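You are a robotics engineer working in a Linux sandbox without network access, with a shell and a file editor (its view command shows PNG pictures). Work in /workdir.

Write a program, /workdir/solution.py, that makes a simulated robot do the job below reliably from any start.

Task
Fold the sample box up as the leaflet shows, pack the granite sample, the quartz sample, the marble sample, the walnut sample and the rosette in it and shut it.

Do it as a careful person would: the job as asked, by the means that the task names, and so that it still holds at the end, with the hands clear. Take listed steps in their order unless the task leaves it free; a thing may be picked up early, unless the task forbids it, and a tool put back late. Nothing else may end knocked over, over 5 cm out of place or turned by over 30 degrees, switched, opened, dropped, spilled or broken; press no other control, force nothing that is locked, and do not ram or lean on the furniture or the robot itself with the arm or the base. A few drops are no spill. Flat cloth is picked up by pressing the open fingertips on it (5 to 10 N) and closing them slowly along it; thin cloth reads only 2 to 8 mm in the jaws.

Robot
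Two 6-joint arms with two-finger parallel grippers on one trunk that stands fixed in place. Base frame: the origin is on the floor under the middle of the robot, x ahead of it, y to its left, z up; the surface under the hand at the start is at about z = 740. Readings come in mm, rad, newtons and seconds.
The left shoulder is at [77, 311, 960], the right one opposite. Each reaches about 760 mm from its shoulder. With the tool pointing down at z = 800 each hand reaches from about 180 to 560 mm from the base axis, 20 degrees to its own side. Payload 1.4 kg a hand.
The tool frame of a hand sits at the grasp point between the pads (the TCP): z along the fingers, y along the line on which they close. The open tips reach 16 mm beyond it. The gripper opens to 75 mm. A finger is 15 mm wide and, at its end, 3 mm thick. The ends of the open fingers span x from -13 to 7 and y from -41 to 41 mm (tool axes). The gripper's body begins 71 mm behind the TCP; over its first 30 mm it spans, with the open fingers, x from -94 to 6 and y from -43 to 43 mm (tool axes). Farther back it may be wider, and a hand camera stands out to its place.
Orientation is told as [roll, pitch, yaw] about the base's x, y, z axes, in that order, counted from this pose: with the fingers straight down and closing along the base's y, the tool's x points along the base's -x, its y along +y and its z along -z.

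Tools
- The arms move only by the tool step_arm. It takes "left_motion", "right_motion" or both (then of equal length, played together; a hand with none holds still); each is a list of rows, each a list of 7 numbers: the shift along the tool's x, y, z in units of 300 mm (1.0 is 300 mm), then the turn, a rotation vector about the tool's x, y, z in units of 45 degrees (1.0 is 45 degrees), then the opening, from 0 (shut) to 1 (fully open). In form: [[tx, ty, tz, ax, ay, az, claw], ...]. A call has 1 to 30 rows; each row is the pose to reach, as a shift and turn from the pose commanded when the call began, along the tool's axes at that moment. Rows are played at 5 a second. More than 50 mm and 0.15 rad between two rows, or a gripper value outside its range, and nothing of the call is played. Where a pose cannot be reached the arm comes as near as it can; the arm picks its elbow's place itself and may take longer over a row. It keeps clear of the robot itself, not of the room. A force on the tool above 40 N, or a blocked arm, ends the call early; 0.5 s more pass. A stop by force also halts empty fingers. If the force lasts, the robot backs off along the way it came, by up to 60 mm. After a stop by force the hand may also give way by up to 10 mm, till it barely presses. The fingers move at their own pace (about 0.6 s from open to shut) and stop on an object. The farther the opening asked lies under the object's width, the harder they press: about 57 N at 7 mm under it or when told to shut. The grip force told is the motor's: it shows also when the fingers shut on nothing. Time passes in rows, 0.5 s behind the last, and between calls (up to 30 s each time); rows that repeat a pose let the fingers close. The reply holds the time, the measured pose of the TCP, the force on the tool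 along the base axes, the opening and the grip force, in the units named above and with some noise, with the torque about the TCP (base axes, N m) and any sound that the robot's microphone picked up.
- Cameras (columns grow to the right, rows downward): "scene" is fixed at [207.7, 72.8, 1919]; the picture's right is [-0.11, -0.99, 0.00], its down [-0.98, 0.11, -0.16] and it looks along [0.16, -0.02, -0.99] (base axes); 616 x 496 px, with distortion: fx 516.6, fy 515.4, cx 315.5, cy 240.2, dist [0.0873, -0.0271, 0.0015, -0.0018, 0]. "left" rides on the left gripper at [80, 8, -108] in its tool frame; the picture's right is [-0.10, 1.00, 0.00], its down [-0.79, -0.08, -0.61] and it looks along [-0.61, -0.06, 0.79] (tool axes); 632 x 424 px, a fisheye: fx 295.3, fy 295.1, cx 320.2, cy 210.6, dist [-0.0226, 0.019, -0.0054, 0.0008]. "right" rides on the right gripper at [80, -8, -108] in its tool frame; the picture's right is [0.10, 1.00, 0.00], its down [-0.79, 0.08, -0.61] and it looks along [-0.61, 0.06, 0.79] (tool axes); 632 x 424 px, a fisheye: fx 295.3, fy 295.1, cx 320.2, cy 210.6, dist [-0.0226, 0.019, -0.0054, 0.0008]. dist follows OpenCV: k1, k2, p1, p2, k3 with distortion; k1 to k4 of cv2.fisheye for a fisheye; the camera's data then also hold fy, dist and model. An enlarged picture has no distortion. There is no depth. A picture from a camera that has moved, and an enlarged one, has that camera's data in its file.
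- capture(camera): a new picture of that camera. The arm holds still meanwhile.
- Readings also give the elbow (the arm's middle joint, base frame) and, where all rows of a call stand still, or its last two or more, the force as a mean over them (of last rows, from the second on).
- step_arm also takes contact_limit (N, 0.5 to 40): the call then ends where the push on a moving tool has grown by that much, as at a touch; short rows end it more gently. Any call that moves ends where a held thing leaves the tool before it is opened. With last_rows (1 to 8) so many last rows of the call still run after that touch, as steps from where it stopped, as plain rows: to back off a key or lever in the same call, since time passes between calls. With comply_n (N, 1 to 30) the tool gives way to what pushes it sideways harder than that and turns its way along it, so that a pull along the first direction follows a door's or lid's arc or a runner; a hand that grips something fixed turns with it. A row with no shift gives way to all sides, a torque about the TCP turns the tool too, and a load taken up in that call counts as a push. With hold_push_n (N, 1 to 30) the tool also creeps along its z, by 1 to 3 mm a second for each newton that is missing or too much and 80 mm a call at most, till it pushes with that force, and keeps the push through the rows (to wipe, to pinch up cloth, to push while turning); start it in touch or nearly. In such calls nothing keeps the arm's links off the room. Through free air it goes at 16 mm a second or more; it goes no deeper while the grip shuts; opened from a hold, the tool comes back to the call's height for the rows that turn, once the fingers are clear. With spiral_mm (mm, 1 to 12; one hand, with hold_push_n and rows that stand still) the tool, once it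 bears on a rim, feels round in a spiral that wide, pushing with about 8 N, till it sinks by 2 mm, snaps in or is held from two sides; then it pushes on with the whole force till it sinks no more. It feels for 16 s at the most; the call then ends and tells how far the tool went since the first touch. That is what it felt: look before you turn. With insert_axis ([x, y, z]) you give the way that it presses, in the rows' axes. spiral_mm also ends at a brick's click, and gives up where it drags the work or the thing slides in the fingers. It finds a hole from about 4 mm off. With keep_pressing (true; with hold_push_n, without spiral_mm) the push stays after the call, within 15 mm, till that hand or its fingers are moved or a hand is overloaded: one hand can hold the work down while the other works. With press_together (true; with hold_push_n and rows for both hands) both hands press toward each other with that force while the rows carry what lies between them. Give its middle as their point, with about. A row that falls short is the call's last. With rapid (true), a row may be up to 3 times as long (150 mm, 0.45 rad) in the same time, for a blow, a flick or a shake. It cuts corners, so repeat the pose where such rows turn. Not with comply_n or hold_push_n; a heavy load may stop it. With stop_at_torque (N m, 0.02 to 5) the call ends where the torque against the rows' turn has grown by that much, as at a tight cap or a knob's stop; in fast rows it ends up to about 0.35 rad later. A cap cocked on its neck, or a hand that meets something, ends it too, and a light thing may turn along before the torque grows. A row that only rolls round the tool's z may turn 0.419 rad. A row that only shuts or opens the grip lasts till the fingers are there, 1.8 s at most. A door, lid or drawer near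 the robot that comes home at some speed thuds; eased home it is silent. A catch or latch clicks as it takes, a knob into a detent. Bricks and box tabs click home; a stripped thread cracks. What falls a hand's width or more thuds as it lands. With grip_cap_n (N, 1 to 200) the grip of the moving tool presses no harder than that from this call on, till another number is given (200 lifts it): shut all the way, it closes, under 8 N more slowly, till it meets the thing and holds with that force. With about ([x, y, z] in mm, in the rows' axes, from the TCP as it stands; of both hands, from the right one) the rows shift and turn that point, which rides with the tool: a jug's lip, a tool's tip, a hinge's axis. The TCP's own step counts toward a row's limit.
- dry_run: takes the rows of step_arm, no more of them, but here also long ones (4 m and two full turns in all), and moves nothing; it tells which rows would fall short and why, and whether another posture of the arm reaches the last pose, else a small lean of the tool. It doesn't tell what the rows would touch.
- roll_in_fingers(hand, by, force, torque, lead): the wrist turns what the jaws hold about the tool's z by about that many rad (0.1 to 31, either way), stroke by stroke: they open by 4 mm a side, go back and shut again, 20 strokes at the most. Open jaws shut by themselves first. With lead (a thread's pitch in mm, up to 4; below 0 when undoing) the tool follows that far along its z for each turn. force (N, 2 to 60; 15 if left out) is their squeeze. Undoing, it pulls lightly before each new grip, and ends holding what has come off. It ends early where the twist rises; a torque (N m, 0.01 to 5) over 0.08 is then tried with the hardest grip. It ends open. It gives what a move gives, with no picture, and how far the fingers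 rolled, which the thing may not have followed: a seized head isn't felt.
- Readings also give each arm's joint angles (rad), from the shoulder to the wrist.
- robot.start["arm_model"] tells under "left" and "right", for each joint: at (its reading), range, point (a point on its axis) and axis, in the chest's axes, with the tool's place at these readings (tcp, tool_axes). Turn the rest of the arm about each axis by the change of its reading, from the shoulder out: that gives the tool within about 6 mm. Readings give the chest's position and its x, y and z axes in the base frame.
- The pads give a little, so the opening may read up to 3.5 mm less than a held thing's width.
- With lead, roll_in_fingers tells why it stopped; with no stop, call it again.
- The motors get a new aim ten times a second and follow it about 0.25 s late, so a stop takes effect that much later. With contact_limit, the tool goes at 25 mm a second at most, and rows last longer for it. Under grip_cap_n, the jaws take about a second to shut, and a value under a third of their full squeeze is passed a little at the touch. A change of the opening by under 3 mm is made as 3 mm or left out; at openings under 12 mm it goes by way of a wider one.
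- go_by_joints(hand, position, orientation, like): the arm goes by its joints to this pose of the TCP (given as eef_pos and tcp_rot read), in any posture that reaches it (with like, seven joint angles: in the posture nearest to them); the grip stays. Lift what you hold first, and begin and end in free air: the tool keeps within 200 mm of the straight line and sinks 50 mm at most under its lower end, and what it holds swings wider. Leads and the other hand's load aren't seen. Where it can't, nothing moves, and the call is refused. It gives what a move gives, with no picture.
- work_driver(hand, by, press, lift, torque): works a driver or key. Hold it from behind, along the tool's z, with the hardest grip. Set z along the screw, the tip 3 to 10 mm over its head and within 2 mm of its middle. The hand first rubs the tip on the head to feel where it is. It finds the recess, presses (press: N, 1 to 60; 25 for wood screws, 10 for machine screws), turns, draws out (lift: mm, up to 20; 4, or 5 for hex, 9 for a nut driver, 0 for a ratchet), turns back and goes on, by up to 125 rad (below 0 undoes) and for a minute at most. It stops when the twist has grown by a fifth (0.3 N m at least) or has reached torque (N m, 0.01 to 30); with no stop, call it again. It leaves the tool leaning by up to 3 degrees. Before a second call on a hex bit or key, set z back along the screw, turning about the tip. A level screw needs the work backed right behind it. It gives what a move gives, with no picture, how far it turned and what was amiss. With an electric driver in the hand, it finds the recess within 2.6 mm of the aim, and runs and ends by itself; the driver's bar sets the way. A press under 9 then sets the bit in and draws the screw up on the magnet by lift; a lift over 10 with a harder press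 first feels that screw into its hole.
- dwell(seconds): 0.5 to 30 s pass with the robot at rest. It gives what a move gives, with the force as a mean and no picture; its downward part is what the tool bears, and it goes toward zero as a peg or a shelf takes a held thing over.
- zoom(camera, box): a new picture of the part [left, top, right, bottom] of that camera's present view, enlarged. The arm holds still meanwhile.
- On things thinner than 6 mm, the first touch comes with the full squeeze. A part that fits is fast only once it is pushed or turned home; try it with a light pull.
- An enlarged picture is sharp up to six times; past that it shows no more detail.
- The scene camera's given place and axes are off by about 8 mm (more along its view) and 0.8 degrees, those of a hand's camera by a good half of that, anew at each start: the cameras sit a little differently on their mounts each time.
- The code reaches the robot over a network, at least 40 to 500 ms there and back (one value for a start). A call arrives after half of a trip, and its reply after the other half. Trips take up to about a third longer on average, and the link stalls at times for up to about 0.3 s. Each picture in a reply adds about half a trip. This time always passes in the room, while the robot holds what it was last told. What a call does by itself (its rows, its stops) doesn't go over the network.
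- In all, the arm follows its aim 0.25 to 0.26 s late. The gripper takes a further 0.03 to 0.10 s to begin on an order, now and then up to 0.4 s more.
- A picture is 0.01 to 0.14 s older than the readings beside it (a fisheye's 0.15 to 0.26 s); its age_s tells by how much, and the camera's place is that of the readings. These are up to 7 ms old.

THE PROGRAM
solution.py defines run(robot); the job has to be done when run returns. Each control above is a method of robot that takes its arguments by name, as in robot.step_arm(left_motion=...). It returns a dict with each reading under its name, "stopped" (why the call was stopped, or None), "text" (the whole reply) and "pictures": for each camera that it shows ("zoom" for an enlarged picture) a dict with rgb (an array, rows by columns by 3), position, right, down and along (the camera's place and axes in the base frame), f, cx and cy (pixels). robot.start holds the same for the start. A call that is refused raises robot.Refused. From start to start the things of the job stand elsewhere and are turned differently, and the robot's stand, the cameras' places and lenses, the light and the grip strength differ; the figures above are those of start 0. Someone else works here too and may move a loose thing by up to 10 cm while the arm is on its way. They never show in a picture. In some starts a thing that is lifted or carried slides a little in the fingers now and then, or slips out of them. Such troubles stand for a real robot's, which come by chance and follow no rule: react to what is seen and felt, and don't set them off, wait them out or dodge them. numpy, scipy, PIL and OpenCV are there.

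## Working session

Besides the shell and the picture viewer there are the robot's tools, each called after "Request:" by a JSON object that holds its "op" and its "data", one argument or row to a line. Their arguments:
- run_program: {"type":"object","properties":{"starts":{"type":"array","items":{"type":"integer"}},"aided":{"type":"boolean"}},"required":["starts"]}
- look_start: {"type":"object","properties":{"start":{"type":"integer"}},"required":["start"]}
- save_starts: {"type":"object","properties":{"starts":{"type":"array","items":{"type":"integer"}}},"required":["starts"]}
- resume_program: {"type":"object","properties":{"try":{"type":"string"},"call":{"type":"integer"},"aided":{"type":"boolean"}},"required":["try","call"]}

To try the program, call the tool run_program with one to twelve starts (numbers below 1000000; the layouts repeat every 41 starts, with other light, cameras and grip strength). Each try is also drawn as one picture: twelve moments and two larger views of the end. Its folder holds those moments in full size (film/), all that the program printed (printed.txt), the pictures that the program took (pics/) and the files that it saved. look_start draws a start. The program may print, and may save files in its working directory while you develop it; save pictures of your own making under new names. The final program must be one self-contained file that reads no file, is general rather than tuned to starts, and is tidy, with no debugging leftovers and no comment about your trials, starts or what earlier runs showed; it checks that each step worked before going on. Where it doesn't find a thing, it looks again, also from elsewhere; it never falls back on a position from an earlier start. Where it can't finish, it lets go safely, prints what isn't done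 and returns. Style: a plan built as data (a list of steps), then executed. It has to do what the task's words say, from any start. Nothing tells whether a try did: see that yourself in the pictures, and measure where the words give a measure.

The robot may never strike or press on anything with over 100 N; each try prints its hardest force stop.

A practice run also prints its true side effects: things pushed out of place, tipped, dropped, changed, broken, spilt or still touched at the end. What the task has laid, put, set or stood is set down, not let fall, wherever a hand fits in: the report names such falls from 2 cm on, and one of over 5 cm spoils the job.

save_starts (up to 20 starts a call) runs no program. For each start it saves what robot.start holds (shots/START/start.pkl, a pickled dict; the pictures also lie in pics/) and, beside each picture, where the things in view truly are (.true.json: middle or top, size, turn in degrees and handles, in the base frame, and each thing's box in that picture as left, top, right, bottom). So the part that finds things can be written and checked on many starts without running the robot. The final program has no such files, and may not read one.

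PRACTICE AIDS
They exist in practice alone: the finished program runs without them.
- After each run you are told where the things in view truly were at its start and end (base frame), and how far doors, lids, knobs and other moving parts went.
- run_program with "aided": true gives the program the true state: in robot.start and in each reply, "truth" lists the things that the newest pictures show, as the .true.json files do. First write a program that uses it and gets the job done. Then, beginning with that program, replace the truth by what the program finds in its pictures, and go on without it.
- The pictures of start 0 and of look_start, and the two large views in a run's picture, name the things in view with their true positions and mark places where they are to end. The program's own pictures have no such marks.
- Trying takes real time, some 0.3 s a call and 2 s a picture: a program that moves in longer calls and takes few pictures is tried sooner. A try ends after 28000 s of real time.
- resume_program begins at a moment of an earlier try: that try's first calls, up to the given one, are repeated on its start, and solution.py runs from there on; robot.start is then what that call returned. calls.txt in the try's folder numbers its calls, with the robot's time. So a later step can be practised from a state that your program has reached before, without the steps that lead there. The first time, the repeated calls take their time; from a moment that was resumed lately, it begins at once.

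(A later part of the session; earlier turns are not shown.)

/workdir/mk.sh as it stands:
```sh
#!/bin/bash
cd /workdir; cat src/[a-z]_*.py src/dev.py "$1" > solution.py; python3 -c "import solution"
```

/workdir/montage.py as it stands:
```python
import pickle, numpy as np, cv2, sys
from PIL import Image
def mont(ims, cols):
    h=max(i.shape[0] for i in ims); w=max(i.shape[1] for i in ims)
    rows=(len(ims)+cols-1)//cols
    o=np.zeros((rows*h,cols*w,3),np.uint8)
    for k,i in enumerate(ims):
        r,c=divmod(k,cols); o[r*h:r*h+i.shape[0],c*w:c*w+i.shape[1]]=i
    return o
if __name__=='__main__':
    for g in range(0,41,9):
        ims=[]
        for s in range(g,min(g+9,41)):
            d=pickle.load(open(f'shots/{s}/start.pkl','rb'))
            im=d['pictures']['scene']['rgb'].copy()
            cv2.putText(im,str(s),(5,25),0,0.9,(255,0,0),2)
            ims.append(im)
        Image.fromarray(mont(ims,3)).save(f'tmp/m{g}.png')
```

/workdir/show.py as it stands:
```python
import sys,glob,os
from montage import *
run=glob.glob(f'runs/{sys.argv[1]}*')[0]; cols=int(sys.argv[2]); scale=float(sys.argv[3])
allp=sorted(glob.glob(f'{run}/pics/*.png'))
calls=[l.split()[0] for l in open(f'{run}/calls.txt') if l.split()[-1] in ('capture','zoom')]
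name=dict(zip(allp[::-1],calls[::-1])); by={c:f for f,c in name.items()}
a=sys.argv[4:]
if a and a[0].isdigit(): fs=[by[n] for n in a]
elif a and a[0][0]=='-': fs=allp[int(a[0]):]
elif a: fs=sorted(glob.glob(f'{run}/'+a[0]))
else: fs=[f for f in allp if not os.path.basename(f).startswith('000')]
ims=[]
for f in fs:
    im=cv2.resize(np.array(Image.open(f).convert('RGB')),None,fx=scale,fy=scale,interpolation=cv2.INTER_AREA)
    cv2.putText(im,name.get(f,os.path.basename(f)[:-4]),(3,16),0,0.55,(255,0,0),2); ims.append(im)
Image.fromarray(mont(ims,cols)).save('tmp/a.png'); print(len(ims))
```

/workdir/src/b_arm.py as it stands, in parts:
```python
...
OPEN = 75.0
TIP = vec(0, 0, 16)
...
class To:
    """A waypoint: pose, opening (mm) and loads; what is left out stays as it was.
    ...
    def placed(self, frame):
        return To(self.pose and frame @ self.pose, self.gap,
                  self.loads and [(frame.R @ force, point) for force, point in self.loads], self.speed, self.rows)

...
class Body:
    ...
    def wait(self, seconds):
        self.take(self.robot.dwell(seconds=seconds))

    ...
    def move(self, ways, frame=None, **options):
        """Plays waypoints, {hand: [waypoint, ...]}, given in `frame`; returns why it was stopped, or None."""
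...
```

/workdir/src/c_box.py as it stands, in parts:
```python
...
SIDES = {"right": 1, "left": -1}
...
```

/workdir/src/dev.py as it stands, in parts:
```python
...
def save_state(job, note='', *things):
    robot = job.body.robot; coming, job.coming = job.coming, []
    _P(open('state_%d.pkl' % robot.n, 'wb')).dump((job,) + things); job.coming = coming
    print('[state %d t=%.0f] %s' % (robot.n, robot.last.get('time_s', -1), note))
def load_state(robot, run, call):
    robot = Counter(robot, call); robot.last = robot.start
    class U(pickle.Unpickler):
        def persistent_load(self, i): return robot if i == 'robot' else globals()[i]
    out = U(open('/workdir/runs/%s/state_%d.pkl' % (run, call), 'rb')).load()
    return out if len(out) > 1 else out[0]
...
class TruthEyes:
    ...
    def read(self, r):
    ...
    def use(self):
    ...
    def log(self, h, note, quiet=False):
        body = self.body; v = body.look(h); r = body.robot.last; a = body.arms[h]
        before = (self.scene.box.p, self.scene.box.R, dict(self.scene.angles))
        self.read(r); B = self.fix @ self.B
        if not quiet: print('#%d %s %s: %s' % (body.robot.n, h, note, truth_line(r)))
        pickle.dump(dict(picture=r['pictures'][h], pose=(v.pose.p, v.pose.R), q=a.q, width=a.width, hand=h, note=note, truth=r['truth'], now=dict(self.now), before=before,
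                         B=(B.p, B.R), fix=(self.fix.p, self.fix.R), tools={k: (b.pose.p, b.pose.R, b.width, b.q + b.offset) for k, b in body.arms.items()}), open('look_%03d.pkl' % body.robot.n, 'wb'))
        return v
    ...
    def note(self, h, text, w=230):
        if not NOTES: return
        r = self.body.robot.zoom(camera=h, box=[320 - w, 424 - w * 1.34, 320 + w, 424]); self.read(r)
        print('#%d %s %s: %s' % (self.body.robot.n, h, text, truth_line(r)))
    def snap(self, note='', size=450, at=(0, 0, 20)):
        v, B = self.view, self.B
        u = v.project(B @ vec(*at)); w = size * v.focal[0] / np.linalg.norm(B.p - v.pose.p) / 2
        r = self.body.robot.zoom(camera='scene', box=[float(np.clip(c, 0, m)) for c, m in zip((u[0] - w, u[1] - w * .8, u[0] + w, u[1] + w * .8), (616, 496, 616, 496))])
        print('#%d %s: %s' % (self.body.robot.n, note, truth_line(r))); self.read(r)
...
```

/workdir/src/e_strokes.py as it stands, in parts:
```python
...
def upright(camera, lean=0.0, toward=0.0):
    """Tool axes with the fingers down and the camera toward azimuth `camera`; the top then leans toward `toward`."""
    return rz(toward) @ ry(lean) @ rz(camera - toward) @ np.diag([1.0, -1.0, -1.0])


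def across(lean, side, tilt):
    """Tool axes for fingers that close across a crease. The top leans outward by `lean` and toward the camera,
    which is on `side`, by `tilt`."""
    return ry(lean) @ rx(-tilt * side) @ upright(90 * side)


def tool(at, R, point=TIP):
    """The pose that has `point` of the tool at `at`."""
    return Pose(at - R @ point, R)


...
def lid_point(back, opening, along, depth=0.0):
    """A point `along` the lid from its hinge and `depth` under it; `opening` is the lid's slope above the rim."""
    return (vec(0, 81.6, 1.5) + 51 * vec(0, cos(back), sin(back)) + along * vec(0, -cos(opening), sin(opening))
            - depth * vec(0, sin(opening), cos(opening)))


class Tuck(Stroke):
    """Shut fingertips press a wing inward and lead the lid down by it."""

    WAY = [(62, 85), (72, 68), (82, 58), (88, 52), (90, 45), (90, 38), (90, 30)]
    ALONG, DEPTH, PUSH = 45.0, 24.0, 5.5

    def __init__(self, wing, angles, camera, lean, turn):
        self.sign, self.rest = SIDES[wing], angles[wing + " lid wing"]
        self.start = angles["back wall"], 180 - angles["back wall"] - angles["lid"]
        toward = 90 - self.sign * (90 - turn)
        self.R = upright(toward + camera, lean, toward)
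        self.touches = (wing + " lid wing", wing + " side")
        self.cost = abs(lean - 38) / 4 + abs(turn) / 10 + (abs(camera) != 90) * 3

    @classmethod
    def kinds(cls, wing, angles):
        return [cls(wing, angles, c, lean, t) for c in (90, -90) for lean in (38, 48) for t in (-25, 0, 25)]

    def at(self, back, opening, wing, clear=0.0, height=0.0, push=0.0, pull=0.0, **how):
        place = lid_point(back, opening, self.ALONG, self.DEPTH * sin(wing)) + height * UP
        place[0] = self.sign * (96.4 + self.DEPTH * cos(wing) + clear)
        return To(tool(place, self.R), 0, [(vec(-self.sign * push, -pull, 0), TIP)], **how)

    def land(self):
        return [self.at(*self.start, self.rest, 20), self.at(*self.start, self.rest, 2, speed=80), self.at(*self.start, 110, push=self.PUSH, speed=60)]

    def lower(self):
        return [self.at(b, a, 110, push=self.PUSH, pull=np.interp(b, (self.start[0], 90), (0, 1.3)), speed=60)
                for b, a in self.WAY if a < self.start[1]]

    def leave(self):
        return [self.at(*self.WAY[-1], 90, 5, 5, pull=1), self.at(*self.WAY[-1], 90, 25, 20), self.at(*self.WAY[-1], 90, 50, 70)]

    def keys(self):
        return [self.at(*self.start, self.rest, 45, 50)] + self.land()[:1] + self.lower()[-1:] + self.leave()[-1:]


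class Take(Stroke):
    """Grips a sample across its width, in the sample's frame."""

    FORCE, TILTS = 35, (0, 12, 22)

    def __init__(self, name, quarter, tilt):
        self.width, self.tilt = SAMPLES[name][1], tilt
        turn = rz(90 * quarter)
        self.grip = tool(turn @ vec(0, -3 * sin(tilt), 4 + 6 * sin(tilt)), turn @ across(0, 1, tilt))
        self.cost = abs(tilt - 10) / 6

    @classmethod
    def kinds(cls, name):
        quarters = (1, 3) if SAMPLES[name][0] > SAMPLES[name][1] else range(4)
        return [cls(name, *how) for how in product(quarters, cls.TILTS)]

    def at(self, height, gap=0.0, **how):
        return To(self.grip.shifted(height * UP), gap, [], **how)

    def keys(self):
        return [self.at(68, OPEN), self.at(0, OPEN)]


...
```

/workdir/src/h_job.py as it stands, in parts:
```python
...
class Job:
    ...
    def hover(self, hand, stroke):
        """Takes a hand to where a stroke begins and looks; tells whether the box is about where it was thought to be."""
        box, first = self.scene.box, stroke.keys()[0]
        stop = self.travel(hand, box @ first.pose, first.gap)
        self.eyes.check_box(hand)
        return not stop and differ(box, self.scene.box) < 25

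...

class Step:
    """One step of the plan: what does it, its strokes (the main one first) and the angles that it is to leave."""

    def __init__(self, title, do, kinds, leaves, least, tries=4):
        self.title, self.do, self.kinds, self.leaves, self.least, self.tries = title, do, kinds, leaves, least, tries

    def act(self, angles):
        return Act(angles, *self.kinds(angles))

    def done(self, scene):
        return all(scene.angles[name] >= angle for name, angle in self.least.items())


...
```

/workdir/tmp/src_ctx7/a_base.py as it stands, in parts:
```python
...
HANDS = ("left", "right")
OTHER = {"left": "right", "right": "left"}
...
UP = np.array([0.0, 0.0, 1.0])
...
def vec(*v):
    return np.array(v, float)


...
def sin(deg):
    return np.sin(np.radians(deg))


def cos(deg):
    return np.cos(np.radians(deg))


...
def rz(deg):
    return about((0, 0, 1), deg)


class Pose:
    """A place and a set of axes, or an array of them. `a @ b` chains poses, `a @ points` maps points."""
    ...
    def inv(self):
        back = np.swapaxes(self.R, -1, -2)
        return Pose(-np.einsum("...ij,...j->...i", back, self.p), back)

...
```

View /workdir/tmp/a.png

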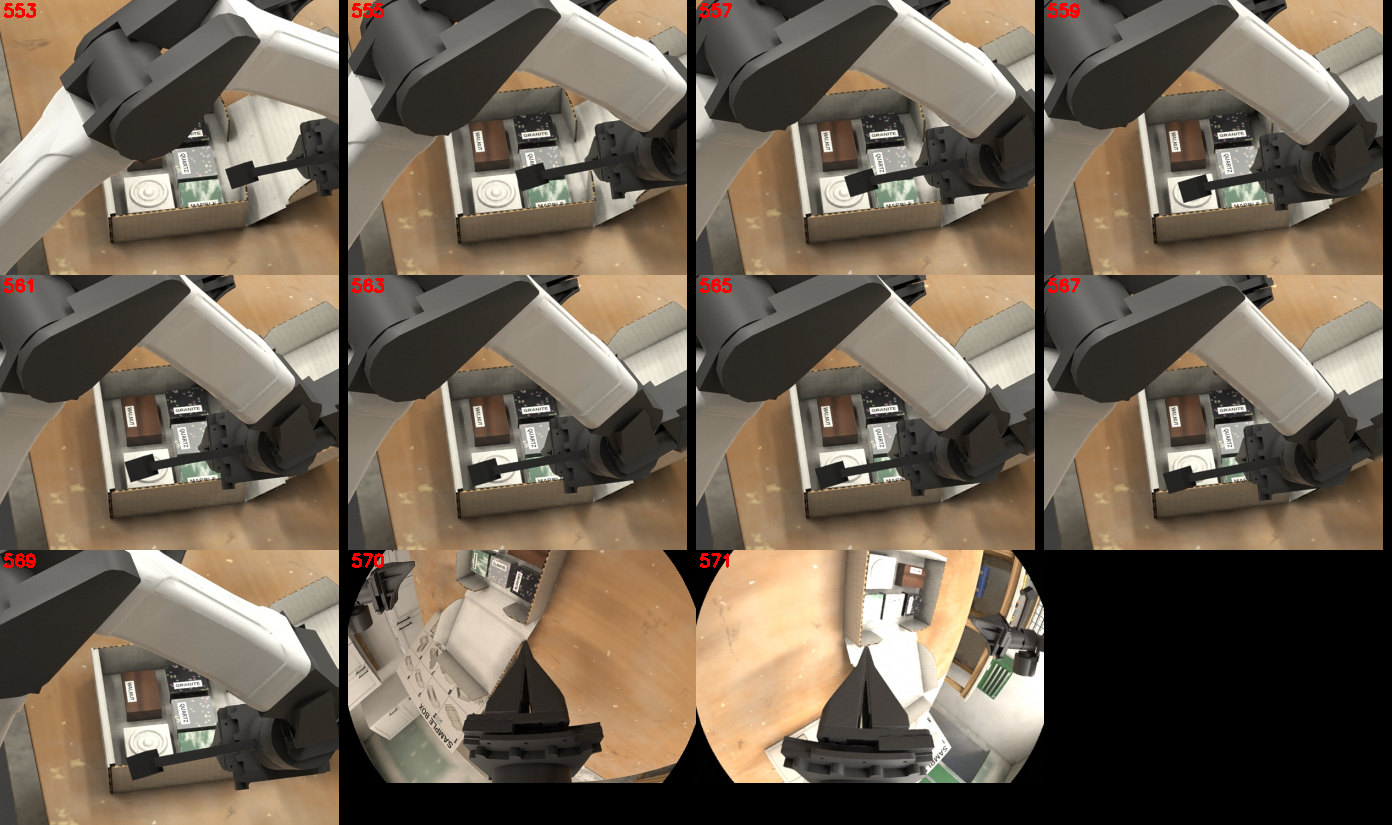

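```bash
cd /workdir; python3 - <<'EOF'
p='src/e_strokes.py'; s=open(p).read()
a=s.index('class Tuck(Stroke):'); b=s.index('class Take(Stroke):')
s=s[:a]+'''class Tuck(Stroke):
    """Shut fingertips press a wing inward and lead the lid down by it."""

    WAY = [(52, 110), (62, 88), (72, 70), (82, 59), (88, 52), (90, 45), (90, 36), (90, 27)]
    ALONG, DEPTH, WING = 55.0, 19.0, 102.0

    def __init__(self, wing, angles, camera, lean, turn):
        self.sign, self.rest = SIDES[wing], angles[wing + " lid wing"]
        self.start = angles["back wall"], 180 - angles["back wall"] - angles["lid"]
        toward = 90 - self.sign * (90 - turn)
        self.R = upright(toward + camera, lean, toward)
        self.point = TIP + self.R.T @ vec(-self.sign, 0, 0) * (2, 3 / cos(lean), 0)
        self.touches = (wing + " lid wing", wing + " side")
        self.cost = abs(lean - 48) / 4 + abs(turn) / 10

    @classmethod
    def kinds(cls, wing, angles):
        return [cls(wing, angles, c, lean, t) for c in (90, -90) for lean in (38, 48) for t in (-20, 0, 20)]

    def at(self, back, opening, wing=WING, clear=0.0, height=0.0, push=0.0, pull=0.0, **how):
        place = lid_point(back, opening, self.ALONG, self.DEPTH * sin(wing)) + height * UP
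        place[0] = self.sign * (93.9 + self.DEPTH * cos(wing) + clear)
        return To(tool(place, self.R, self.point), 0, [(vec(-self.sign * push, -pull, 0), TIP)], **how)

    def land(self):
        return [self.at(*self.start, self.rest, 20), self.at(*self.start, self.rest, 6, speed=80)]

    def lower(self):
        return [self.at(b, a, push=3.5, pull=np.interp(b, (45, 90), (0, 1.3)), speed=60)
                for b, a in [self.start] + [(b, a) for b, a in self.WAY if a < self.start[1] - 8]]

    def leave(self):
        return [self.at(*self.WAY[-1], 90, 8, 4, speed=40), self.at(*self.WAY[-1], 90, 25, 15), self.at(*self.WAY[-1], 90, 50, 70)]

    def keys(self):
        return [self.at(*self.start, self.rest, 45, 50)] + self.land()[:1] + self.lower()[-1:] + self.leave()[-1:]


class Prop(Stroke):
    """Shut fingertips behind the back wall keep the box from sliding away."""

    touches = ("back wall", "lid")

    def __init__(self, along, camera, lean, toward):
        self.along, self.R = along, upright(toward + camera, lean, toward)
        self.cost = abs(along) / 10 + abs(toward - 90) / 20

    @classmethod
    def kinds(cls):
        return [cls(a, c, lean, t) for a in (-25, 0, 25) for lean, t in ((20, 90), (28, 45), (28, 135), (40, 30), (40, 150))
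                for c in (90, -90, 0)]

    def at(self, clear=0.0, height=0.0, push=0.0, **how):
        return To(tool(vec(self.along, 88 + clear, 30 + height), self.R), 0, [(vec(0, -push, 0), TIP)], **how)

    def land(self):
        return [self.at(22), self.at(0, speed=50), self.at(0, push=2)]

    def leave(self):
        return [self.at(), self.at(20), self.at(22, 75)]

    def keys(self):
        return [self.at(22, 75), self.at()]


class Latch(Stroke):
    """One fingertip bears on the lid while the other finger folds the flap under, and both lead it behind the front wall."""

    FOLD, PUSH, BACK, ENTRY = 18.0, 7.0, 88.0, 23.0
    touches = ("lid", "lid flap")

    def __init__(self, angles, side, tilt):
        self.side, self.tilt, self.cost = side, tilt, abs(tilt) / 3
        self.start = max(180 - angles["back wall"] - angles["lid"], self.ENTRY)

    @classmethod
    def kinds(cls, angles):
        return [cls(angles, s, t) for s in (1, -1) for t in (-12, 0, 12)]

    def at(self, opening, clear=0.0, height=0.0, push=0.0, press=0.0, **how):
        depth = OPEN * sin(self.FOLD) / cos(self.FOLD)
        edge, tip = vec(0, self.side * OPEN / 2, 16 - depth), vec(0, -self.side * OPEN / 2, 16)
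        R = rz(-90) @ across(opening + self.FOLD, self.side, self.tilt)
        pose = tool(lid_point(self.BACK, opening, 154.6 + clear, -1.5 - height), R, edge)
        return To(pose, OPEN, [(vec(0, push, 0), edge), (-press * UP, tip)], **how)

    def land(self):
        return [self.at(self.start, 24, 10), self.at(self.ENTRY, 24, speed=60)]

    def fold(self):
        return self.at(self.ENTRY, push=self.PUSH, speed=40)

    def lower(self):
        return [self.at(a, push=self.PUSH, press=2, speed=40) for a in (20, 16, 12, 9)] + [To(rows=2)]

    def leave(self):
        return [self.at(9, 4), self.at(9, 14, 8), self.at(9, 14, 55)]

    def keys(self):
        return [self.at(self.start, 24, 50), self.land()[-1], self.lower()[-2]]


'''+s[b:]
open(p,'w').write(s)
p='src/h_job.py'; s=open(p).read()
s=s.replace('''

class Step:''','''
    # Shutting

    def steer(self, tucks, goals, leads, rounds):
        """Plays a waypoint of both hands and moves their aims till the fingertips are there."""
        box = self.scene.box
        for _ in range(rounds):
            if self.body.move({h: [goals[h].placed(Pose(leads[h])), To(rows=2)] for h in tucks}, box):
                return False
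            misses = {h: goals[h].pose @ TIP - box.inv() @ (self.arms[h].pose @ TIP) for h in tucks}
            print('   ', *[(h[0], misses[h], leads[h]) for h in HANDS])
            for h in tucks:
                leads[h] = np.clip(leads[h] + misses[h] * (0.9, 0.7, 0.7), -22, 22)
            if max(np.abs(m * (2, 1, 1)).max() for m in misses.values()) < 3:
                break
        return True


class Step:''')
open(p,'w').write(s)
EOF
cat > exp/e38.py <<'EOF'
def run(robot):
    job = load_state(robot, '073_start39', 547)
    sc = job.scene
    step = Step('tuck', None, lambda a: [Tuck.kinds(s, a) for s in SIDES], {}, {})
    job.coming = []
    cast = sc.cast(step.act(sc.angles), sc.box)
    print(cast.hand, cast.room, cast.score, cast.picks)
    hands = (cast.hand, OTHER[cast.hand])
    for h, k in zip(hands, (0, 1)):
        job.hover(h, step.kinds(sc.angles)[k][cast.picks[k]])
    T = {h: step.kinds(sc.angles)[k][cast.picks[k]] for h, k in zip(hands, (0, 1))}
    def N(text):
        job.eyes.note('left', text)
    leads = {h: np.zeros(3) for h in T}
    job.body.move({h: t.land()[:1] for h, t in T.items()}, sc.box)
    job.steer(T, {h: t.land()[1] for h, t in T.items()}, leads, 3); N('beside')
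    for i in range(len(T['left'].lower())):
        job.steer(T, {h: t.lower()[i] for h, t in T.items()}, leads, 4 if i == 0 else 2); N(str(([0] + Tuck.WAY)[i]))
    save_state(job, 'lowered', T)
    job.body.move({h: t.leave() for h, t in T.items()}, sc.box); job.eyes.snap('left', 420, (0, 30, 60))
    job.eyes.log('left', 'after'); job.eyes.log('right', 'after'); job.eyes.use()
    save_state(job, 'end')
EOF
./mk.sh exp/e38.py
```

```text
(no output)
```

Request:
{"op": "resume_program", "data": {
  "try": "073_start39",
  "call": 547,
  "aided": true
}}

```text
start 39: the program ran to its end; ended at 1242 s after 34 calls; force stops 0; side effects: none; picture: runs/074_start39/film.png
truly, at the start (base frame, mm): sample box middle [420.0, -113.0, 741.0], turned -165.0 degrees; granite sample middle [377.0, 186.0, 750.0], turned 70.0 degrees; sample box inside top [420.0, -114.0, 743.0], turned -165.0 degrees; quartz sample middle [477.0, 130.0, 750.0], turned -102.0 degrees; marble sample middle [259.0, 308.0, 750.0], turned 135.0 degrees; walnut sample middle [607.0, 226.0, 749.0], turned -94.0 degrees; rosette middle [506.0, 245.0, 750.0], turned -142.0 degrees; sample box right front ear middle [275.0, -39.0, 741.0], turned to -0.0 degrees (shut 90.0, open 0.0); sample box inner wall middle [378.0, 47.0, 741.0], turned to -0.0 degrees (shut 90.0, open 0.0); sample box right side middle [301.0, -143.0, 741.0], turned to 0.0 degrees (shut 90.0, open 0.0); sample box front wall middle [393.0, -9.0, 741.0], turned to -0.0 degrees (shut 90.0, open 0.0); sample box wall top middle [386.0, 19.0, 741.0], turned to -0.0 degrees (shut 90.0, open 0.0); sample box left front ear middle [511.0, 22.0, 741.0], turned to -0.0 degrees (shut 90.0, open 0.0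); sample box right back ear middle [328.0, -246.0, 741.0], turned to 0.0 degrees (shut 90.0, open 0.0); sample box back wall middle [447.0, -216.0, 741.0], turned to -0.0 degrees (shut 90.0, open 0.0); sample box left side middle [538.0, -82.0, 741.0], turned to 0.0 degrees (shut 90.0, open 0.0)
truly, at the end (base frame, mm): sample box middle [364.0, -29.0, 741.0], turned -96.0 degrees; granite sample middle [404.0, 23.0, 753.0], turned -7.0 degrees; sample box inside top [366.0, -30.0, 743.0], turned -96.0 degrees; quartz sample middle [397.0, -37.0, 753.0], turned -96.0 degrees; marble sample middle [390.0, -92.0, 753.0], turned -7.0 degrees; walnut sample middle [342.0, 17.0, 752.0], turned -97.0 degrees; rosette middle [331.0, -68.0, 753.0], turned -97.0 degrees; sample box left side middle [374.0, 67.0, 767.0], turned to 88.8 degrees (shut 90.0, open 0.0); sample box right side middle [354.0, -126.0, 767.0], turned to 88.8 degrees (shut 90.0, open 0.0); sample box left back ear middle [452.0, 31.0, 768.0], turned to 82.9 degrees (shut 90.0, open 0.0); sample box right back ear middle [439.0, -106.0, 768.0], turned to 82.8 degrees (shut 90.0, open 0.0); sample box left front ear middle [293.0, 46.0, 768.0], turned to 89.6 degrees (shut 90.0, open 0.0); sample box right front ear middle [279.0, -89.0, 768.0], turned to 89.6 degrees (shut 90.0, open 0.0); sample box left lid wing middle [561.0, 49.0, 820.0], turned to 70.8 degrees (shut 90.0, open 0.0); sample box right lid wing middle [541.0, -147.0, 820.0], turned to 70.0 degrees (shut 90.0, open 0.0); sample box wall top middle [286.0, -21.0, 793.0], turned to 81.3 degrees (shut 90.0, open 0.0)
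truly, parts that move: sample box right front ear turns from 90 (shut) to 0 (open) degrees: -0 at the start, -0 to 89.6 on the way, 89.6 at the end; sample box inner wall turns from 90 (shut) to 0 (open) degrees: -0 at the start, -0 to 97.8 on the way, 97.8 at the end; sample box right side turns from 90 (shut) to 0 (open) degrees: 0 at the start, 0 to 88.8 on the way, 88.8 at the end; sample box front wall turns from 90 (shut) to 0 (open) degrees: -0 at the start, -0 to 89.5 on the way, 89.5 at the end; sample box wall top turns from 90 (shut) to 0 (open) degrees: -0 at the start, -0 to 81.3 on the way, 81.3 at the end; sample box left front ear turns from 90 (shut) to 0 (open) degrees: -0 at the start, -0 to 89.6 on the way, 89.6 at the end; sample box right back ear turns from 90 (shut) to 0 (open) degrees: 0 at the start, 0 to 85.4 on the way, 82.8 at the end; sample box back wall turns from 90 (shut) to 0 (open) degrees: -0 at the start, -0 to 44.2 on the way, 29.8 at the end
0 RW=70 LW=71 LBE=83 RBE=83 LID=-2 BW=30 FLAP=70 RS=89 LS=89
    ('l', array([-0.3,  1.9,  3.8]), array([-16. ,   1.8,  -9.1])) ('r', array([ 1.6,  2.3, -2.2]), array([10.6,  3.8, -2.9]))
    ('l', array([-0. , -0.9, -0.5]), array([-16.3,   3.2,  -6.5])) ('r', array([-1.3, -1.1, -1. ]), array([12. ,  5.4, -4.5]))
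#562 left (52, 110): box [364, -29, 741] y264 t0 RW=70 LW=71 LBE=83 RBE=83 LS=89 LID=-2 BW=30 RS=89 FLAP=70
    ('l', array([0.6, 3.1, 0.5]), array([-16.3,   2.6,  -6.8])) ('r', array([-2. ,  0.4,  1.1]), array([10.8,  4.6, -5.1]))
    ('l', array([ 0.2,  0.2, -1.5]), array([-15.8,   4.7,  -6.5])) ('r', array([ 0.5,  0.4, -0.1]), array([ 9. ,  4.9, -4.4]))
#565 left (62, 88): box [364, -29, 741] y264 t0 RBE=83 LBE=83 RW=70 LW=71 LS=89 RS=89 BW=30 LID=-2 WT=81
    ('l', array([0.2, 1.6, 0.6]), array([-15.7,   4.9,  -7.5])) ('r', array([0.4, 2.1, 0. ]), array([ 9.5,  5.1, -4.4]))
#567 left (72, 70): box [364, -29, 741] y264 t0 LBE=83 RBE=83 LS=89 RS=89 RW=70 LW=71 BW=30 LID=-2 WT=81
    ('l', array([-0. ,  2.6,  2.5]), array([-15.5,   6. ,  -7.1])) ('r', array([-0.7,  1.3,  0.8]), array([ 9.8,  6.6, -4.4]))
#569 left (82, 59): box [364, -29, 741] y264 t0 LS=89 RS=89 LBE=83 RBE=83 RW=70 BW=30 LW=71 WT=81 IW=98
    ('l', array([-0.1,  1.5,  0.6]), array([-15.5,   7.8,  -5.3])) ('r', array([-0.1,  0.8,  0.8]), array([ 9.1,  7.5, -3.9]))
#571 left (88, 52): box [364, -29, 741] y264 t0 LS=89 RS=89 RBE=83 LBE=83 BW=30 RW=70 WT=81 LW=71 IW=98
    ('l', array([0.7, 1.2, 0.2]), array([-15.5,   8.9,  -4.9])) ('r', array([-0.5,  1.8,  0.2]), array([ 9.1,  8.1, -3.3]))
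#573 left (90, 45): box [364, -29, 741] y264 t0 LS=89 RS=89 RBE=83 LBE=83 BW=30 WT=81 IW=98 RW=70 FW=90
    ('l', array([1.4, 0.4, 0.7]), array([-14.9,   9.7,  -4.7])) ('r', array([ 0.1, -0.5, -1.6]), array([ 8.6,  9.4, -3.1]))
#575 left (90, 36): box [364, -29, 741] y264 t0 LS=89 RS=89 RBE=83 LBE=83 BW=30 WT=81 IW=98 FW=90 RW=70
    ('l', array([0.7, 0.1, 0.4]), array([-13.6,  10.1,  -4.2])) ('r', array([ 0.7, -1. , -0.4]), array([ 8.7,  9. , -4.3]))
#577 left (90, 27): box [364, -29, 741] y264 t0 LS=89 RS=89 RBE=83 LBE=83 BW=30 WT=81 IW=98 FW=90 RW=70
[state 577 t=-1] lowered
#579 left: box [364, -29, 741] y264 t0 LS=89 RS=89 LBE=83 RBE=83 RFE=90 LW=71 RW=70 WT=81 IW=98
#580 left after: box [364, -29, 741] y264 t0 LS=89 RS=89 LBE=83 RBE=83 LFE=90 RFE=90 LW=71 RW=70 WT=81
#581 right after: box [364, -29, 741] y264 t0 LS=89 RS=89 LBE=83 RBE=83 LFE=90 RFE=90 LW=71 RW=70 WT=81
[state 581 t=-1] end
```

```bash
cd /workdir && sed 's/array//g' runs/074_start39/printed.txt | cut -c1-170 | head -18; python3 show.py 074_start39 4 0.55 -13
```

```text
right 25.0 24.0 [np.int64(10), np.int64(3)]
    ('l', ([-2.9,  0.3, -1.7]), ([0., 0., 0.])) ('r', ([-0.4,  1.9,  5.3]), ([0., 0., 0.]))
    ('l', ([ 0.6, -1.9, -1.1]), ([-2.6,  0.2, -1.2])) ('r', ([ 0.4, -1.3, -2.6]), ([-0.4,  1.3,  3.7]))
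#555 left beside: box [364, -29, 741] y264 t0 LW=64 RW=63 LBE=86 RBE=85 BW=44 FLAP=70 LS=89 RS=89
    ('l', ([-11.8,   3.8,  -2.8]), ([-2.1, -1.1, -2. ])) ('r', ([ 6.8,  2. , -2.5]), ([-0.1,  0.4,  1.9]))
    ('l', ([-3.9,  0.1, -6.4]), ([-12.7,   1.6,  -3.9])) ('r', ([ 5.7,  0. , -5.4]), ([6.1, 1.8, 0.1]))
    ('l', ([ 0.2,  0.2, -1.1]), ([-16.2,   1.7,  -8.4])) ('r', ([-0.6,  2.7,  1.1]), ([11.2,  1.9, -3.7]))
#559 left 0: box [364, -29, 741] y264 t0 RW=70 LW=71 LBE=83 RBE=83 LID=-2 BW=30 FLAP=70 RS=89 LS=89
    ('l', ([-0.3,  1.9,  3.8]), ([-16. ,   1.8,  -9.1])) ('r', ([ 1.6,  2.3, -2.2]), ([10.6,  3.8, -2.9]))
    ('l', ([-0. , -0.9, -0.5]), ([-16.3,   3.2,  -6.5])) ('r', ([-1.3, -1.1, -1. ]), ([12. ,  5.4, -4.5]))
#562 left (52, 110): box [364, -29, 741] y264 t0 RW=70 LW=71 LBE=83 RBE=83 LS=89 LID=-2 BW=30 RS=89 FLAP=70
    ('l', ([0.6, 3.1, 0.5]), ([-16.3,   2.6,  -6.8])) ('r', ([-2. ,  0.4,  1.1]), ([10.8,  4.6, -5.1]))
    ('l', ([ 0.2,  0.2, -1.5]), ([-15.8,   4.7,  -6.5])) ('r', ([ 0.5,  0.4, -0.1]), ([ 9. ,  4.9, -4.4]))
#565 left (62, 88): box [364, -29, 741] y264 t0 RBE=83 LBE=83 RW=70 LW=71 LS=89 RS=89 BW=30 LID=-2 WT=81
    ('l', ([0.2, 1.6, 0.6]), ([-15.7,   4.9,  -7.5])) ('r', ([0.4, 2.1, 0. ]), ([ 9.5,  5.1, -4.4]))
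#567 left (72, 70): box [364, -29, 741] y264 t0 LBE=83 RBE=83 LS=89 RS=89 RW=70 LW=71 BW=30 LID=-2 WT=81
    ('l', ([-0. ,  2.6,  2.5]), ([-15.5,   6. ,  -7.1])) ('r', ([-0.7,  1.3,  0.8]), ([ 9.8,  6.6, -4.4]))
#569 left (82, 59): box [364, -29, 741] y264 t0 LS=89 RS=89 LBE=83 RBE=83 RW=70 BW=30 LW=71 WT=81 IW=98
13
```

View /workdir/tmp/a.png

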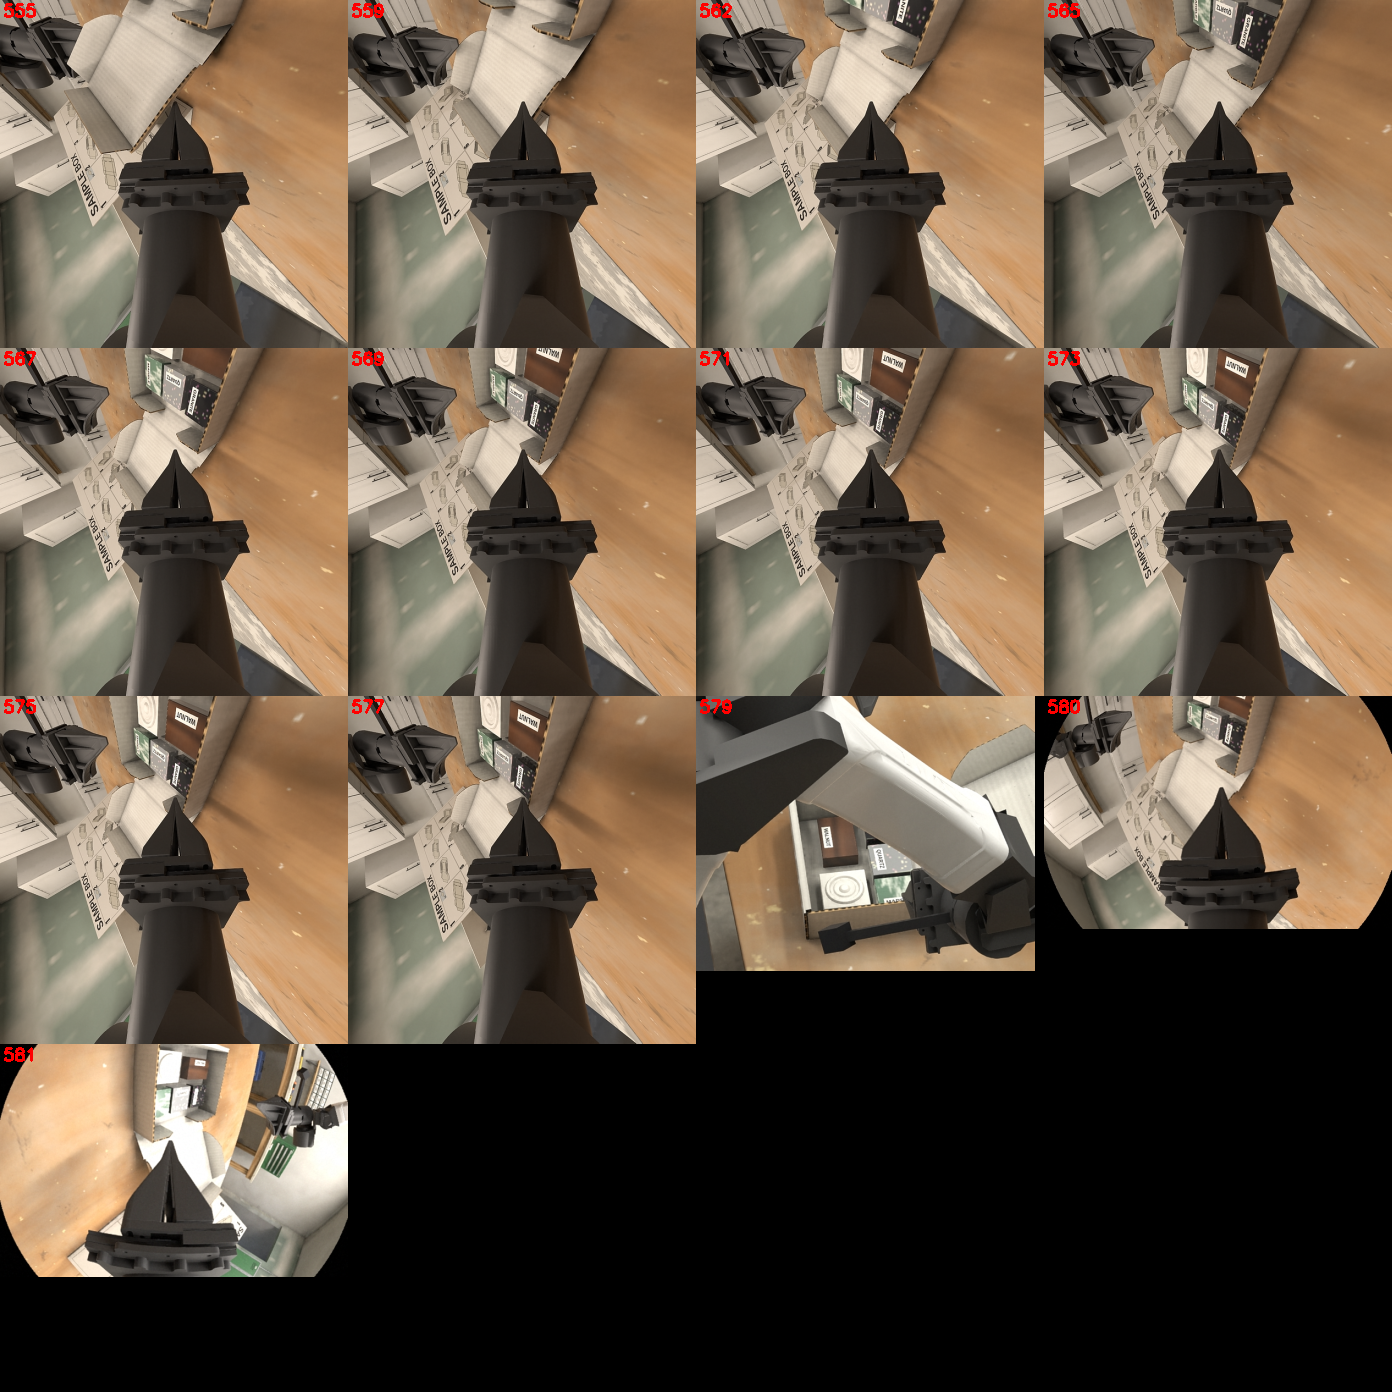

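```bash
cd /workdir && cat > exp/e39.py <<'EOF'
def run(robot):
    job = load_state(robot, '073_start39', 547)
    sc = job.scene
    step = Step('tuck', None, lambda a: [Tuck.kinds(s, a) for s in SIDES], {}, {})
    job.coming = []
    cast = sc.cast(step.act(sc.angles), sc.box)
    hands = (cast.hand, OTHER[cast.hand])
    for h, k in zip(hands, (0, 1)):
        job.hover(h, step.kinds(sc.angles)[k][cast.picks[k]])
    T = {h: step.kinds(sc.angles)[k][cast.picks[k]] for h, k in zip(hands, (0, 1))}
    leads = {h: np.zeros(3) for h in T}
    job.body.move({h: t.land()[:1] for h, t in T.items()}, sc.box)
    job.steer(T, {h: t.land()[1] for h, t in T.items()}, leads, 3)
    def N(text):
        job.eyes.snap(text, 300, (0, 140, 80))
        print('    ', *[(h[0], sc.box.inv() @ (job.arms[h].pose @ T[h].point), sc.box.inv() @ (job.arms[h].goal @ T[h].point)) for h in HANDS])
    for clear in (2, -2, -6, -10, -14, -18, -22, -26, -30):
        job.body.move({h: [t.at(*t.start, t.rest, clear, speed=30).placed(Pose(leads[h])), To(rows=3)] for h, t in T.items()}, sc.box)
        N(str(clear))
    job.body.wait(3); N('3s')
    for d in (10, 20, 30):
        job.body.move({h: [t.at(*t.start, t.rest, clear, speed=30).placed(Pose(leads[h] + (0, -d, d / 3))), To(rows=3)] for h, t in T.items()}, sc.box)
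        N('pull %d' % d)
EOF
./mk.sh exp/e39.py
```

```text
(no output)
```

Request:
{"op": "resume_program", "data": {
  "try": "073_start39",
  "call": 547,
  "aided": true
}}

```text
start 39: the program ran to its end; ended at 1246 s after 34 calls; force stops 0; side effects: none; picture: runs/075_start39/film.png
truly, at the start (base frame, mm): sample box middle [420.0, -113.0, 741.0], turned -165.0 degrees; granite sample middle [377.0, 186.0, 750.0], turned 70.0 degrees; sample box inside top [420.0, -114.0, 743.0], turned -165.0 degrees; quartz sample middle [477.0, 130.0, 750.0], turned -102.0 degrees; marble sample middle [259.0, 308.0, 750.0], turned 135.0 degrees; walnut sample middle [607.0, 226.0, 749.0], turned -94.0 degrees; rosette middle [506.0, 245.0, 750.0], turned -142.0 degrees; sample box right front ear middle [275.0, -39.0, 741.0], turned to -0.0 degrees (shut 90.0, open 0.0); sample box inner wall middle [378.0, 47.0, 741.0], turned to -0.0 degrees (shut 90.0, open 0.0); sample box right side middle [301.0, -143.0, 741.0], turned to 0.0 degrees (shut 90.0, open 0.0); sample box front wall middle [393.0, -9.0, 741.0], turned to -0.0 degrees (shut 90.0, open 0.0); sample box wall top middle [386.0, 19.0, 741.0], turned to -0.0 degrees (shut 90.0, open 0.0); sample box left front ear middle [511.0, 22.0, 741.0], turned to -0.0 degrees (shut 90.0, open 0.0); sample box right back ear middle [328.0, -246.0, 741.0], turned to 0.0 degrees (shut 90.0, open 0.0); sample box back wall middle [447.0, -216.0, 741.0], turned to -0.0 degrees (shut 90.0, open 0.0); sample box left side middle [538.0, -82.0, 741.0], turned to 0.0 degrees (shut 90.0, open 0.0)
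truly, at the end (base frame, mm): sample box middle [364.0, -29.0, 741.0], turned -96.0 degrees; granite sample middle [404.0, 23.0, 753.0], turned -7.0 degrees; sample box inside top [366.0, -30.0, 743.0], turned -96.0 degrees; quartz sample middle [397.0, -37.0, 753.0], turned -96.0 degrees; marble sample middle [391.0, -92.0, 753.0], turned -7.0 degrees; walnut sample middle [342.0, 17.0, 752.0], turned -97.0 degrees; rosette middle [331.0, -68.0, 753.0], turned -97.0 degrees; sample box right lid wing middle [546.0, -147.0, 814.0], turned to 70.0 degrees (shut 90.0, open 0.0); sample box left lid wing middle [566.0, 49.0, 814.0], turned to 70.8 degrees (shut 90.0, open 0.0); sample box left back ear middle [453.0, 31.0, 768.0], turned to 82.1 degrees (shut 90.0, open 0.0); sample box right back ear middle [439.0, -106.0, 768.0], turned to 82.0 degrees (shut 90.0, open 0.0); sample box back wall middle [468.0, -40.0, 753.0], turned to 26.6 degrees (shut 90.0, open 0.0); sample box lid middle [560.0, -49.0, 796.0], turned to -2.5 degrees (shut 90.0, open 0.0); sample box left side middle [374.0, 67.0, 767.0], turned to 88.8 degrees (shut 90.0, open 0.0); sample box right side middle [354.0, -126.0, 767.0], turned to 88.8 degrees (shut 90.0, open 0.0); sample box lid flap middle [628.0, -56.0, 848.0], turned to 70.4 degrees (shut 90.0, open 0.0)
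truly, parts that move: sample box right front ear turns from 90 (shut) to 0 (open) degrees: -0 at the start, -0 to 89.6 on the way, 89.6 at the end; sample box inner wall turns from 90 (shut) to 0 (open) degrees: -0 at the start, -0 to 97.8 on the way, 97.8 at the end; sample box right side turns from 90 (shut) to 0 (open) degrees: 0 at the start, 0 to 88.8 on the way, 88.8 at the end; sample box front wall turns from 90 (shut) to 0 (open) degrees: -0 at the start, -0 to 89.5 on the way, 89.5 at the end; sample box wall top turns from 90 (shut) to 0 (open) degrees: -0 at the start, -0 to 81.3 on the way, 81.3 at the end; sample box left front ear turns from 90 (shut) to 0 (open) degrees: -0 at the start, -0 to -0 on the way, -0 at the end; sample box right back ear turns from 90 (shut) to 0 (open) degrees: 0 at the start, 0 to 85.4 on the way, 82 at the end; sample box back wall turns from 90 (shut) to 0 (open) degrees: -0 at the start, -0 to 44.3 on the way, 26.6 at the end
 t0 LW=69 RW=68 RBE=85 LBE=85 BW=44 FLAP=70 RS=89 LS=89
     ('l', array([-101.2,  150. ,   88. ]), array([-99.3, 145.7,  86.4])) ('r', array([100.1, 147.4,  86.6]), array([ 95.9, 147. ,  89.4]))
#563 -10: box [364, -29, 741] y264 t0 LW=74 RW=72 RBE=85 LBE=85 BW=44 FLAP=70 RS=89 LS=89
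     ('l', array([-98.8, 150.6,  87.1]), array([-95.3, 145.7,  86.4])) ('r', array([ 97.7, 147. ,  86.2]), array([ 91.9, 147. ,  89.4]))
#565 -14: box [364, -29, 741] y264 t0 LW=80 RW=79 RBE=85 LBE=85 BW=43 FLAP=70 RS=89 LS=89
     ('l', array([-96.5, 151.9,  86.3]), array([-91.3, 145.7,  86.4])) ('r', array([ 94.8, 148.2,  85.3]), array([ 87.9, 147. ,  89.4]))
#567 -18: box [364, -29, 741] y264 t0 RW=84 LW=85 RBE=85 LBE=85 BW=42 FLAP=70 RS=89 LS=89
     ('l', array([-94.6, 152.6,  85.5]), array([-87.3, 145.7,  86.4])) ('r', array([ 92.7, 148.9,  85.3]), array([ 83.9, 147. ,  89.4]))
#569 -22: box [364, -29, 741] y264 t0 RW=90 LW=90 RBE=85 LBE=85 BW=42 FLAP=70 RS=89 LS=89
     ('l', array([-92.7, 153. ,  84.7]), array([-83.3, 145.7,  86.4])) ('r', array([ 90.1, 149.2,  84.7]), array([ 79.9, 147. ,  89.4]))
#571 -26: box [364, -29, 741] y264 t0 RW=93 LW=96 RBE=85 LBE=85 BW=41 FLAP=70 RS=89 LS=89
     ('l', array([-90.7, 153.8,  84.2]), array([-79.3, 145.7,  86.4])) ('r', array([ 88.8, 150.3,  84. ]), array([ 75.9, 147. ,  89.4]))
#573 -30: box [364, -29, 741] y264 t0 RW=95 LW=101 LBE=85 RBE=85 BW=40 FLAP=70 RS=89 LS=89
     ('l', array([-88.6, 155.1,  83. ]), array([-75.3, 145.7,  86.4])) ('r', array([ 87.6, 151.6,  82.6]), array([ 71.9, 147. ,  89.4]))
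#575 3s: box [364, -29, 741] y264 t0 RW=96 LW=102 LBE=85 RBE=85 BW=40 FLAP=70 RS=89 LS=89
     ('l', array([-88.5, 155.1,  82.9]), array([-75.3, 145.7,  86.4])) ('r', array([ 87.5, 151.7,  82.6]), array([ 71.9, 147. ,  89.4]))
#577 pull 10: box [364, -29, 741] y264 t0 RW=70 LW=71 LBE=82 RBE=82 LID=-2 BW=27 LS=89 RS=89 FLAP=70
     ('l', array([-73.9, 137.6,  86.9]), array([-75.3, 135.7,  89.7])) ('r', array([ 74.8, 138. ,  86. ]), array([ 71.9, 137. ,  92.7]))
#579 pull 20: box [364, -29, 741] y264 t0 RW=70 LW=71 LBE=82 RBE=82 LID=-2 BW=27 LS=89 RS=89 FLAP=70
     ('l', array([-74.5, 129.3,  91.2]), array([-75.3, 125.7,  93. ])) ('r', array([ 75.4, 128.6,  90.2]), array([ 71.9, 127. ,  96.1]))
#581 pull 30: box [364, -29, 741] y264 t0 RW=70 LW=71 LBE=82 RBE=82 BW=27 LID=-2 LS=89 RS=89 FLAP=70
     ('l', array([-75.1, 119.9,  94.2]), array([-75.3, 115.7,  96.4])) ('r', array([ 74.7, 118.5,  93.9]), array([ 71.9, 117. ,  99.4]))
```

```bash
cd /workdir; sed 's/array//g; s/box \[[^]]*\] y... t0//; s/[LR]S=.. *//g; s/[LR][BF]E=.. *//g' runs/075_start39/printed.txt | cut -c1-170
```

```text
    ('l', ([-2.8,  0.6, -1.5]), ([0., 0., 0.])) ('r', ([-0.9,  1.7,  4.3]), ([0., 0., 0.]))
    ('l', ([ 0.5, -3. , -1.3]), ([-2.5,  0.4, -1. ])) ('r', ([0.3, 0.3, 0.3]), ([-0.8,  1.2,  3. ]))
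    ('l', ([-1. ,  1.2,  1.8]), ([-2.1, -1.7, -1.9])) ('r', ([-0.1, -1.5, -1.2]), ([-0.5,  1.4,  3.2]))
#557 2:  LW=64 RW=63 BW=44 FLAP=70 
     ('l', ([-104.5,  148.2,   89.4]), ([-107.3,  145.7,   86.4])) ('r', ([105.1, 147.6,  86.9]), ([103.9, 147. ,  89.4]))
#559 -2:  RW=64 LW=65 BW=44 FLAP=70 
     ('l', ([-103.2,  148.9,   88.8]), ([-103.3,  145.7,   86.4])) ('r', ([101.8, 147. ,  87.1]), ([ 99.9, 147. ,  89.4]))
#561 -6:  LW=69 RW=68 BW=44 FLAP=70 
     ('l', ([-101.2,  150. ,   88. ]), ([-99.3, 145.7,  86.4])) ('r', ([100.1, 147.4,  86.6]), ([ 95.9, 147. ,  89.4]))
#563 -10:  LW=74 RW=72 BW=44 FLAP=70 
     ('l', ([-98.8, 150.6,  87.1]), ([-95.3, 145.7,  86.4])) ('r', ([ 97.7, 147. ,  86.2]), ([ 91.9, 147. ,  89.4]))
#565 -14:  LW=80 RW=79 BW=43 FLAP=70 
     ('l', ([-96.5, 151.9,  86.3]), ([-91.3, 145.7,  86.4])) ('r', ([ 94.8, 148.2,  85.3]), ([ 87.9, 147. ,  89.4]))
#567 -18:  RW=84 LW=85 BW=42 FLAP=70 
     ('l', ([-94.6, 152.6,  85.5]), ([-87.3, 145.7,  86.4])) ('r', ([ 92.7, 148.9,  85.3]), ([ 83.9, 147. ,  89.4]))
#569 -22:  RW=90 LW=90 BW=42 FLAP=70 
     ('l', ([-92.7, 153. ,  84.7]), ([-83.3, 145.7,  86.4])) ('r', ([ 90.1, 149.2,  84.7]), ([ 79.9, 147. ,  89.4]))
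#571 -26:  RW=93 LW=96 BW=41 FLAP=70 
     ('l', ([-90.7, 153.8,  84.2]), ([-79.3, 145.7,  86.4])) ('r', ([ 88.8, 150.3,  84. ]), ([ 75.9, 147. ,  89.4]))
#573 -30:  RW=95 LW=101 BW=40 FLAP=70 
     ('l', ([-88.6, 155.1,  83. ]), ([-75.3, 145.7,  86.4])) ('r', ([ 87.6, 151.6,  82.6]), ([ 71.9, 147. ,  89.4]))
#575 3s:  RW=96 LW=102 BW=40 FLAP=70 
     ('l', ([-88.5, 155.1,  82.9]), ([-75.3, 145.7,  86.4])) ('r', ([ 87.5, 151.7,  82.6]), ([ 71.9, 147. ,  89.4]))
#577 pull 10:  RW=70 LW=71 LID=-2 BW=27 FLAP=70
     ('l', ([-73.9, 137.6,  86.9]), ([-75.3, 135.7,  89.7])) ('r', ([ 74.8, 138. ,  86. ]), ([ 71.9, 137. ,  92.7]))
#579 pull 20:  RW=70 LW=71 LID=-2 BW=27 FLAP=70
     ('l', ([-74.5, 129.3,  91.2]), ([-75.3, 125.7,  93. ])) ('r', ([ 75.4, 128.6,  90.2]), ([ 71.9, 127. ,  96.1]))
#581 pull 30:  RW=70 LW=71 BW=27 LID=-2 FLAP=70
     ('l', ([-75.1, 119.9,  94.2]), ([-75.3, 115.7,  96.4])) ('r', ([ 74.7, 118.5,  93.9]), ([ 71.9, 117. ,  99.4]))
```

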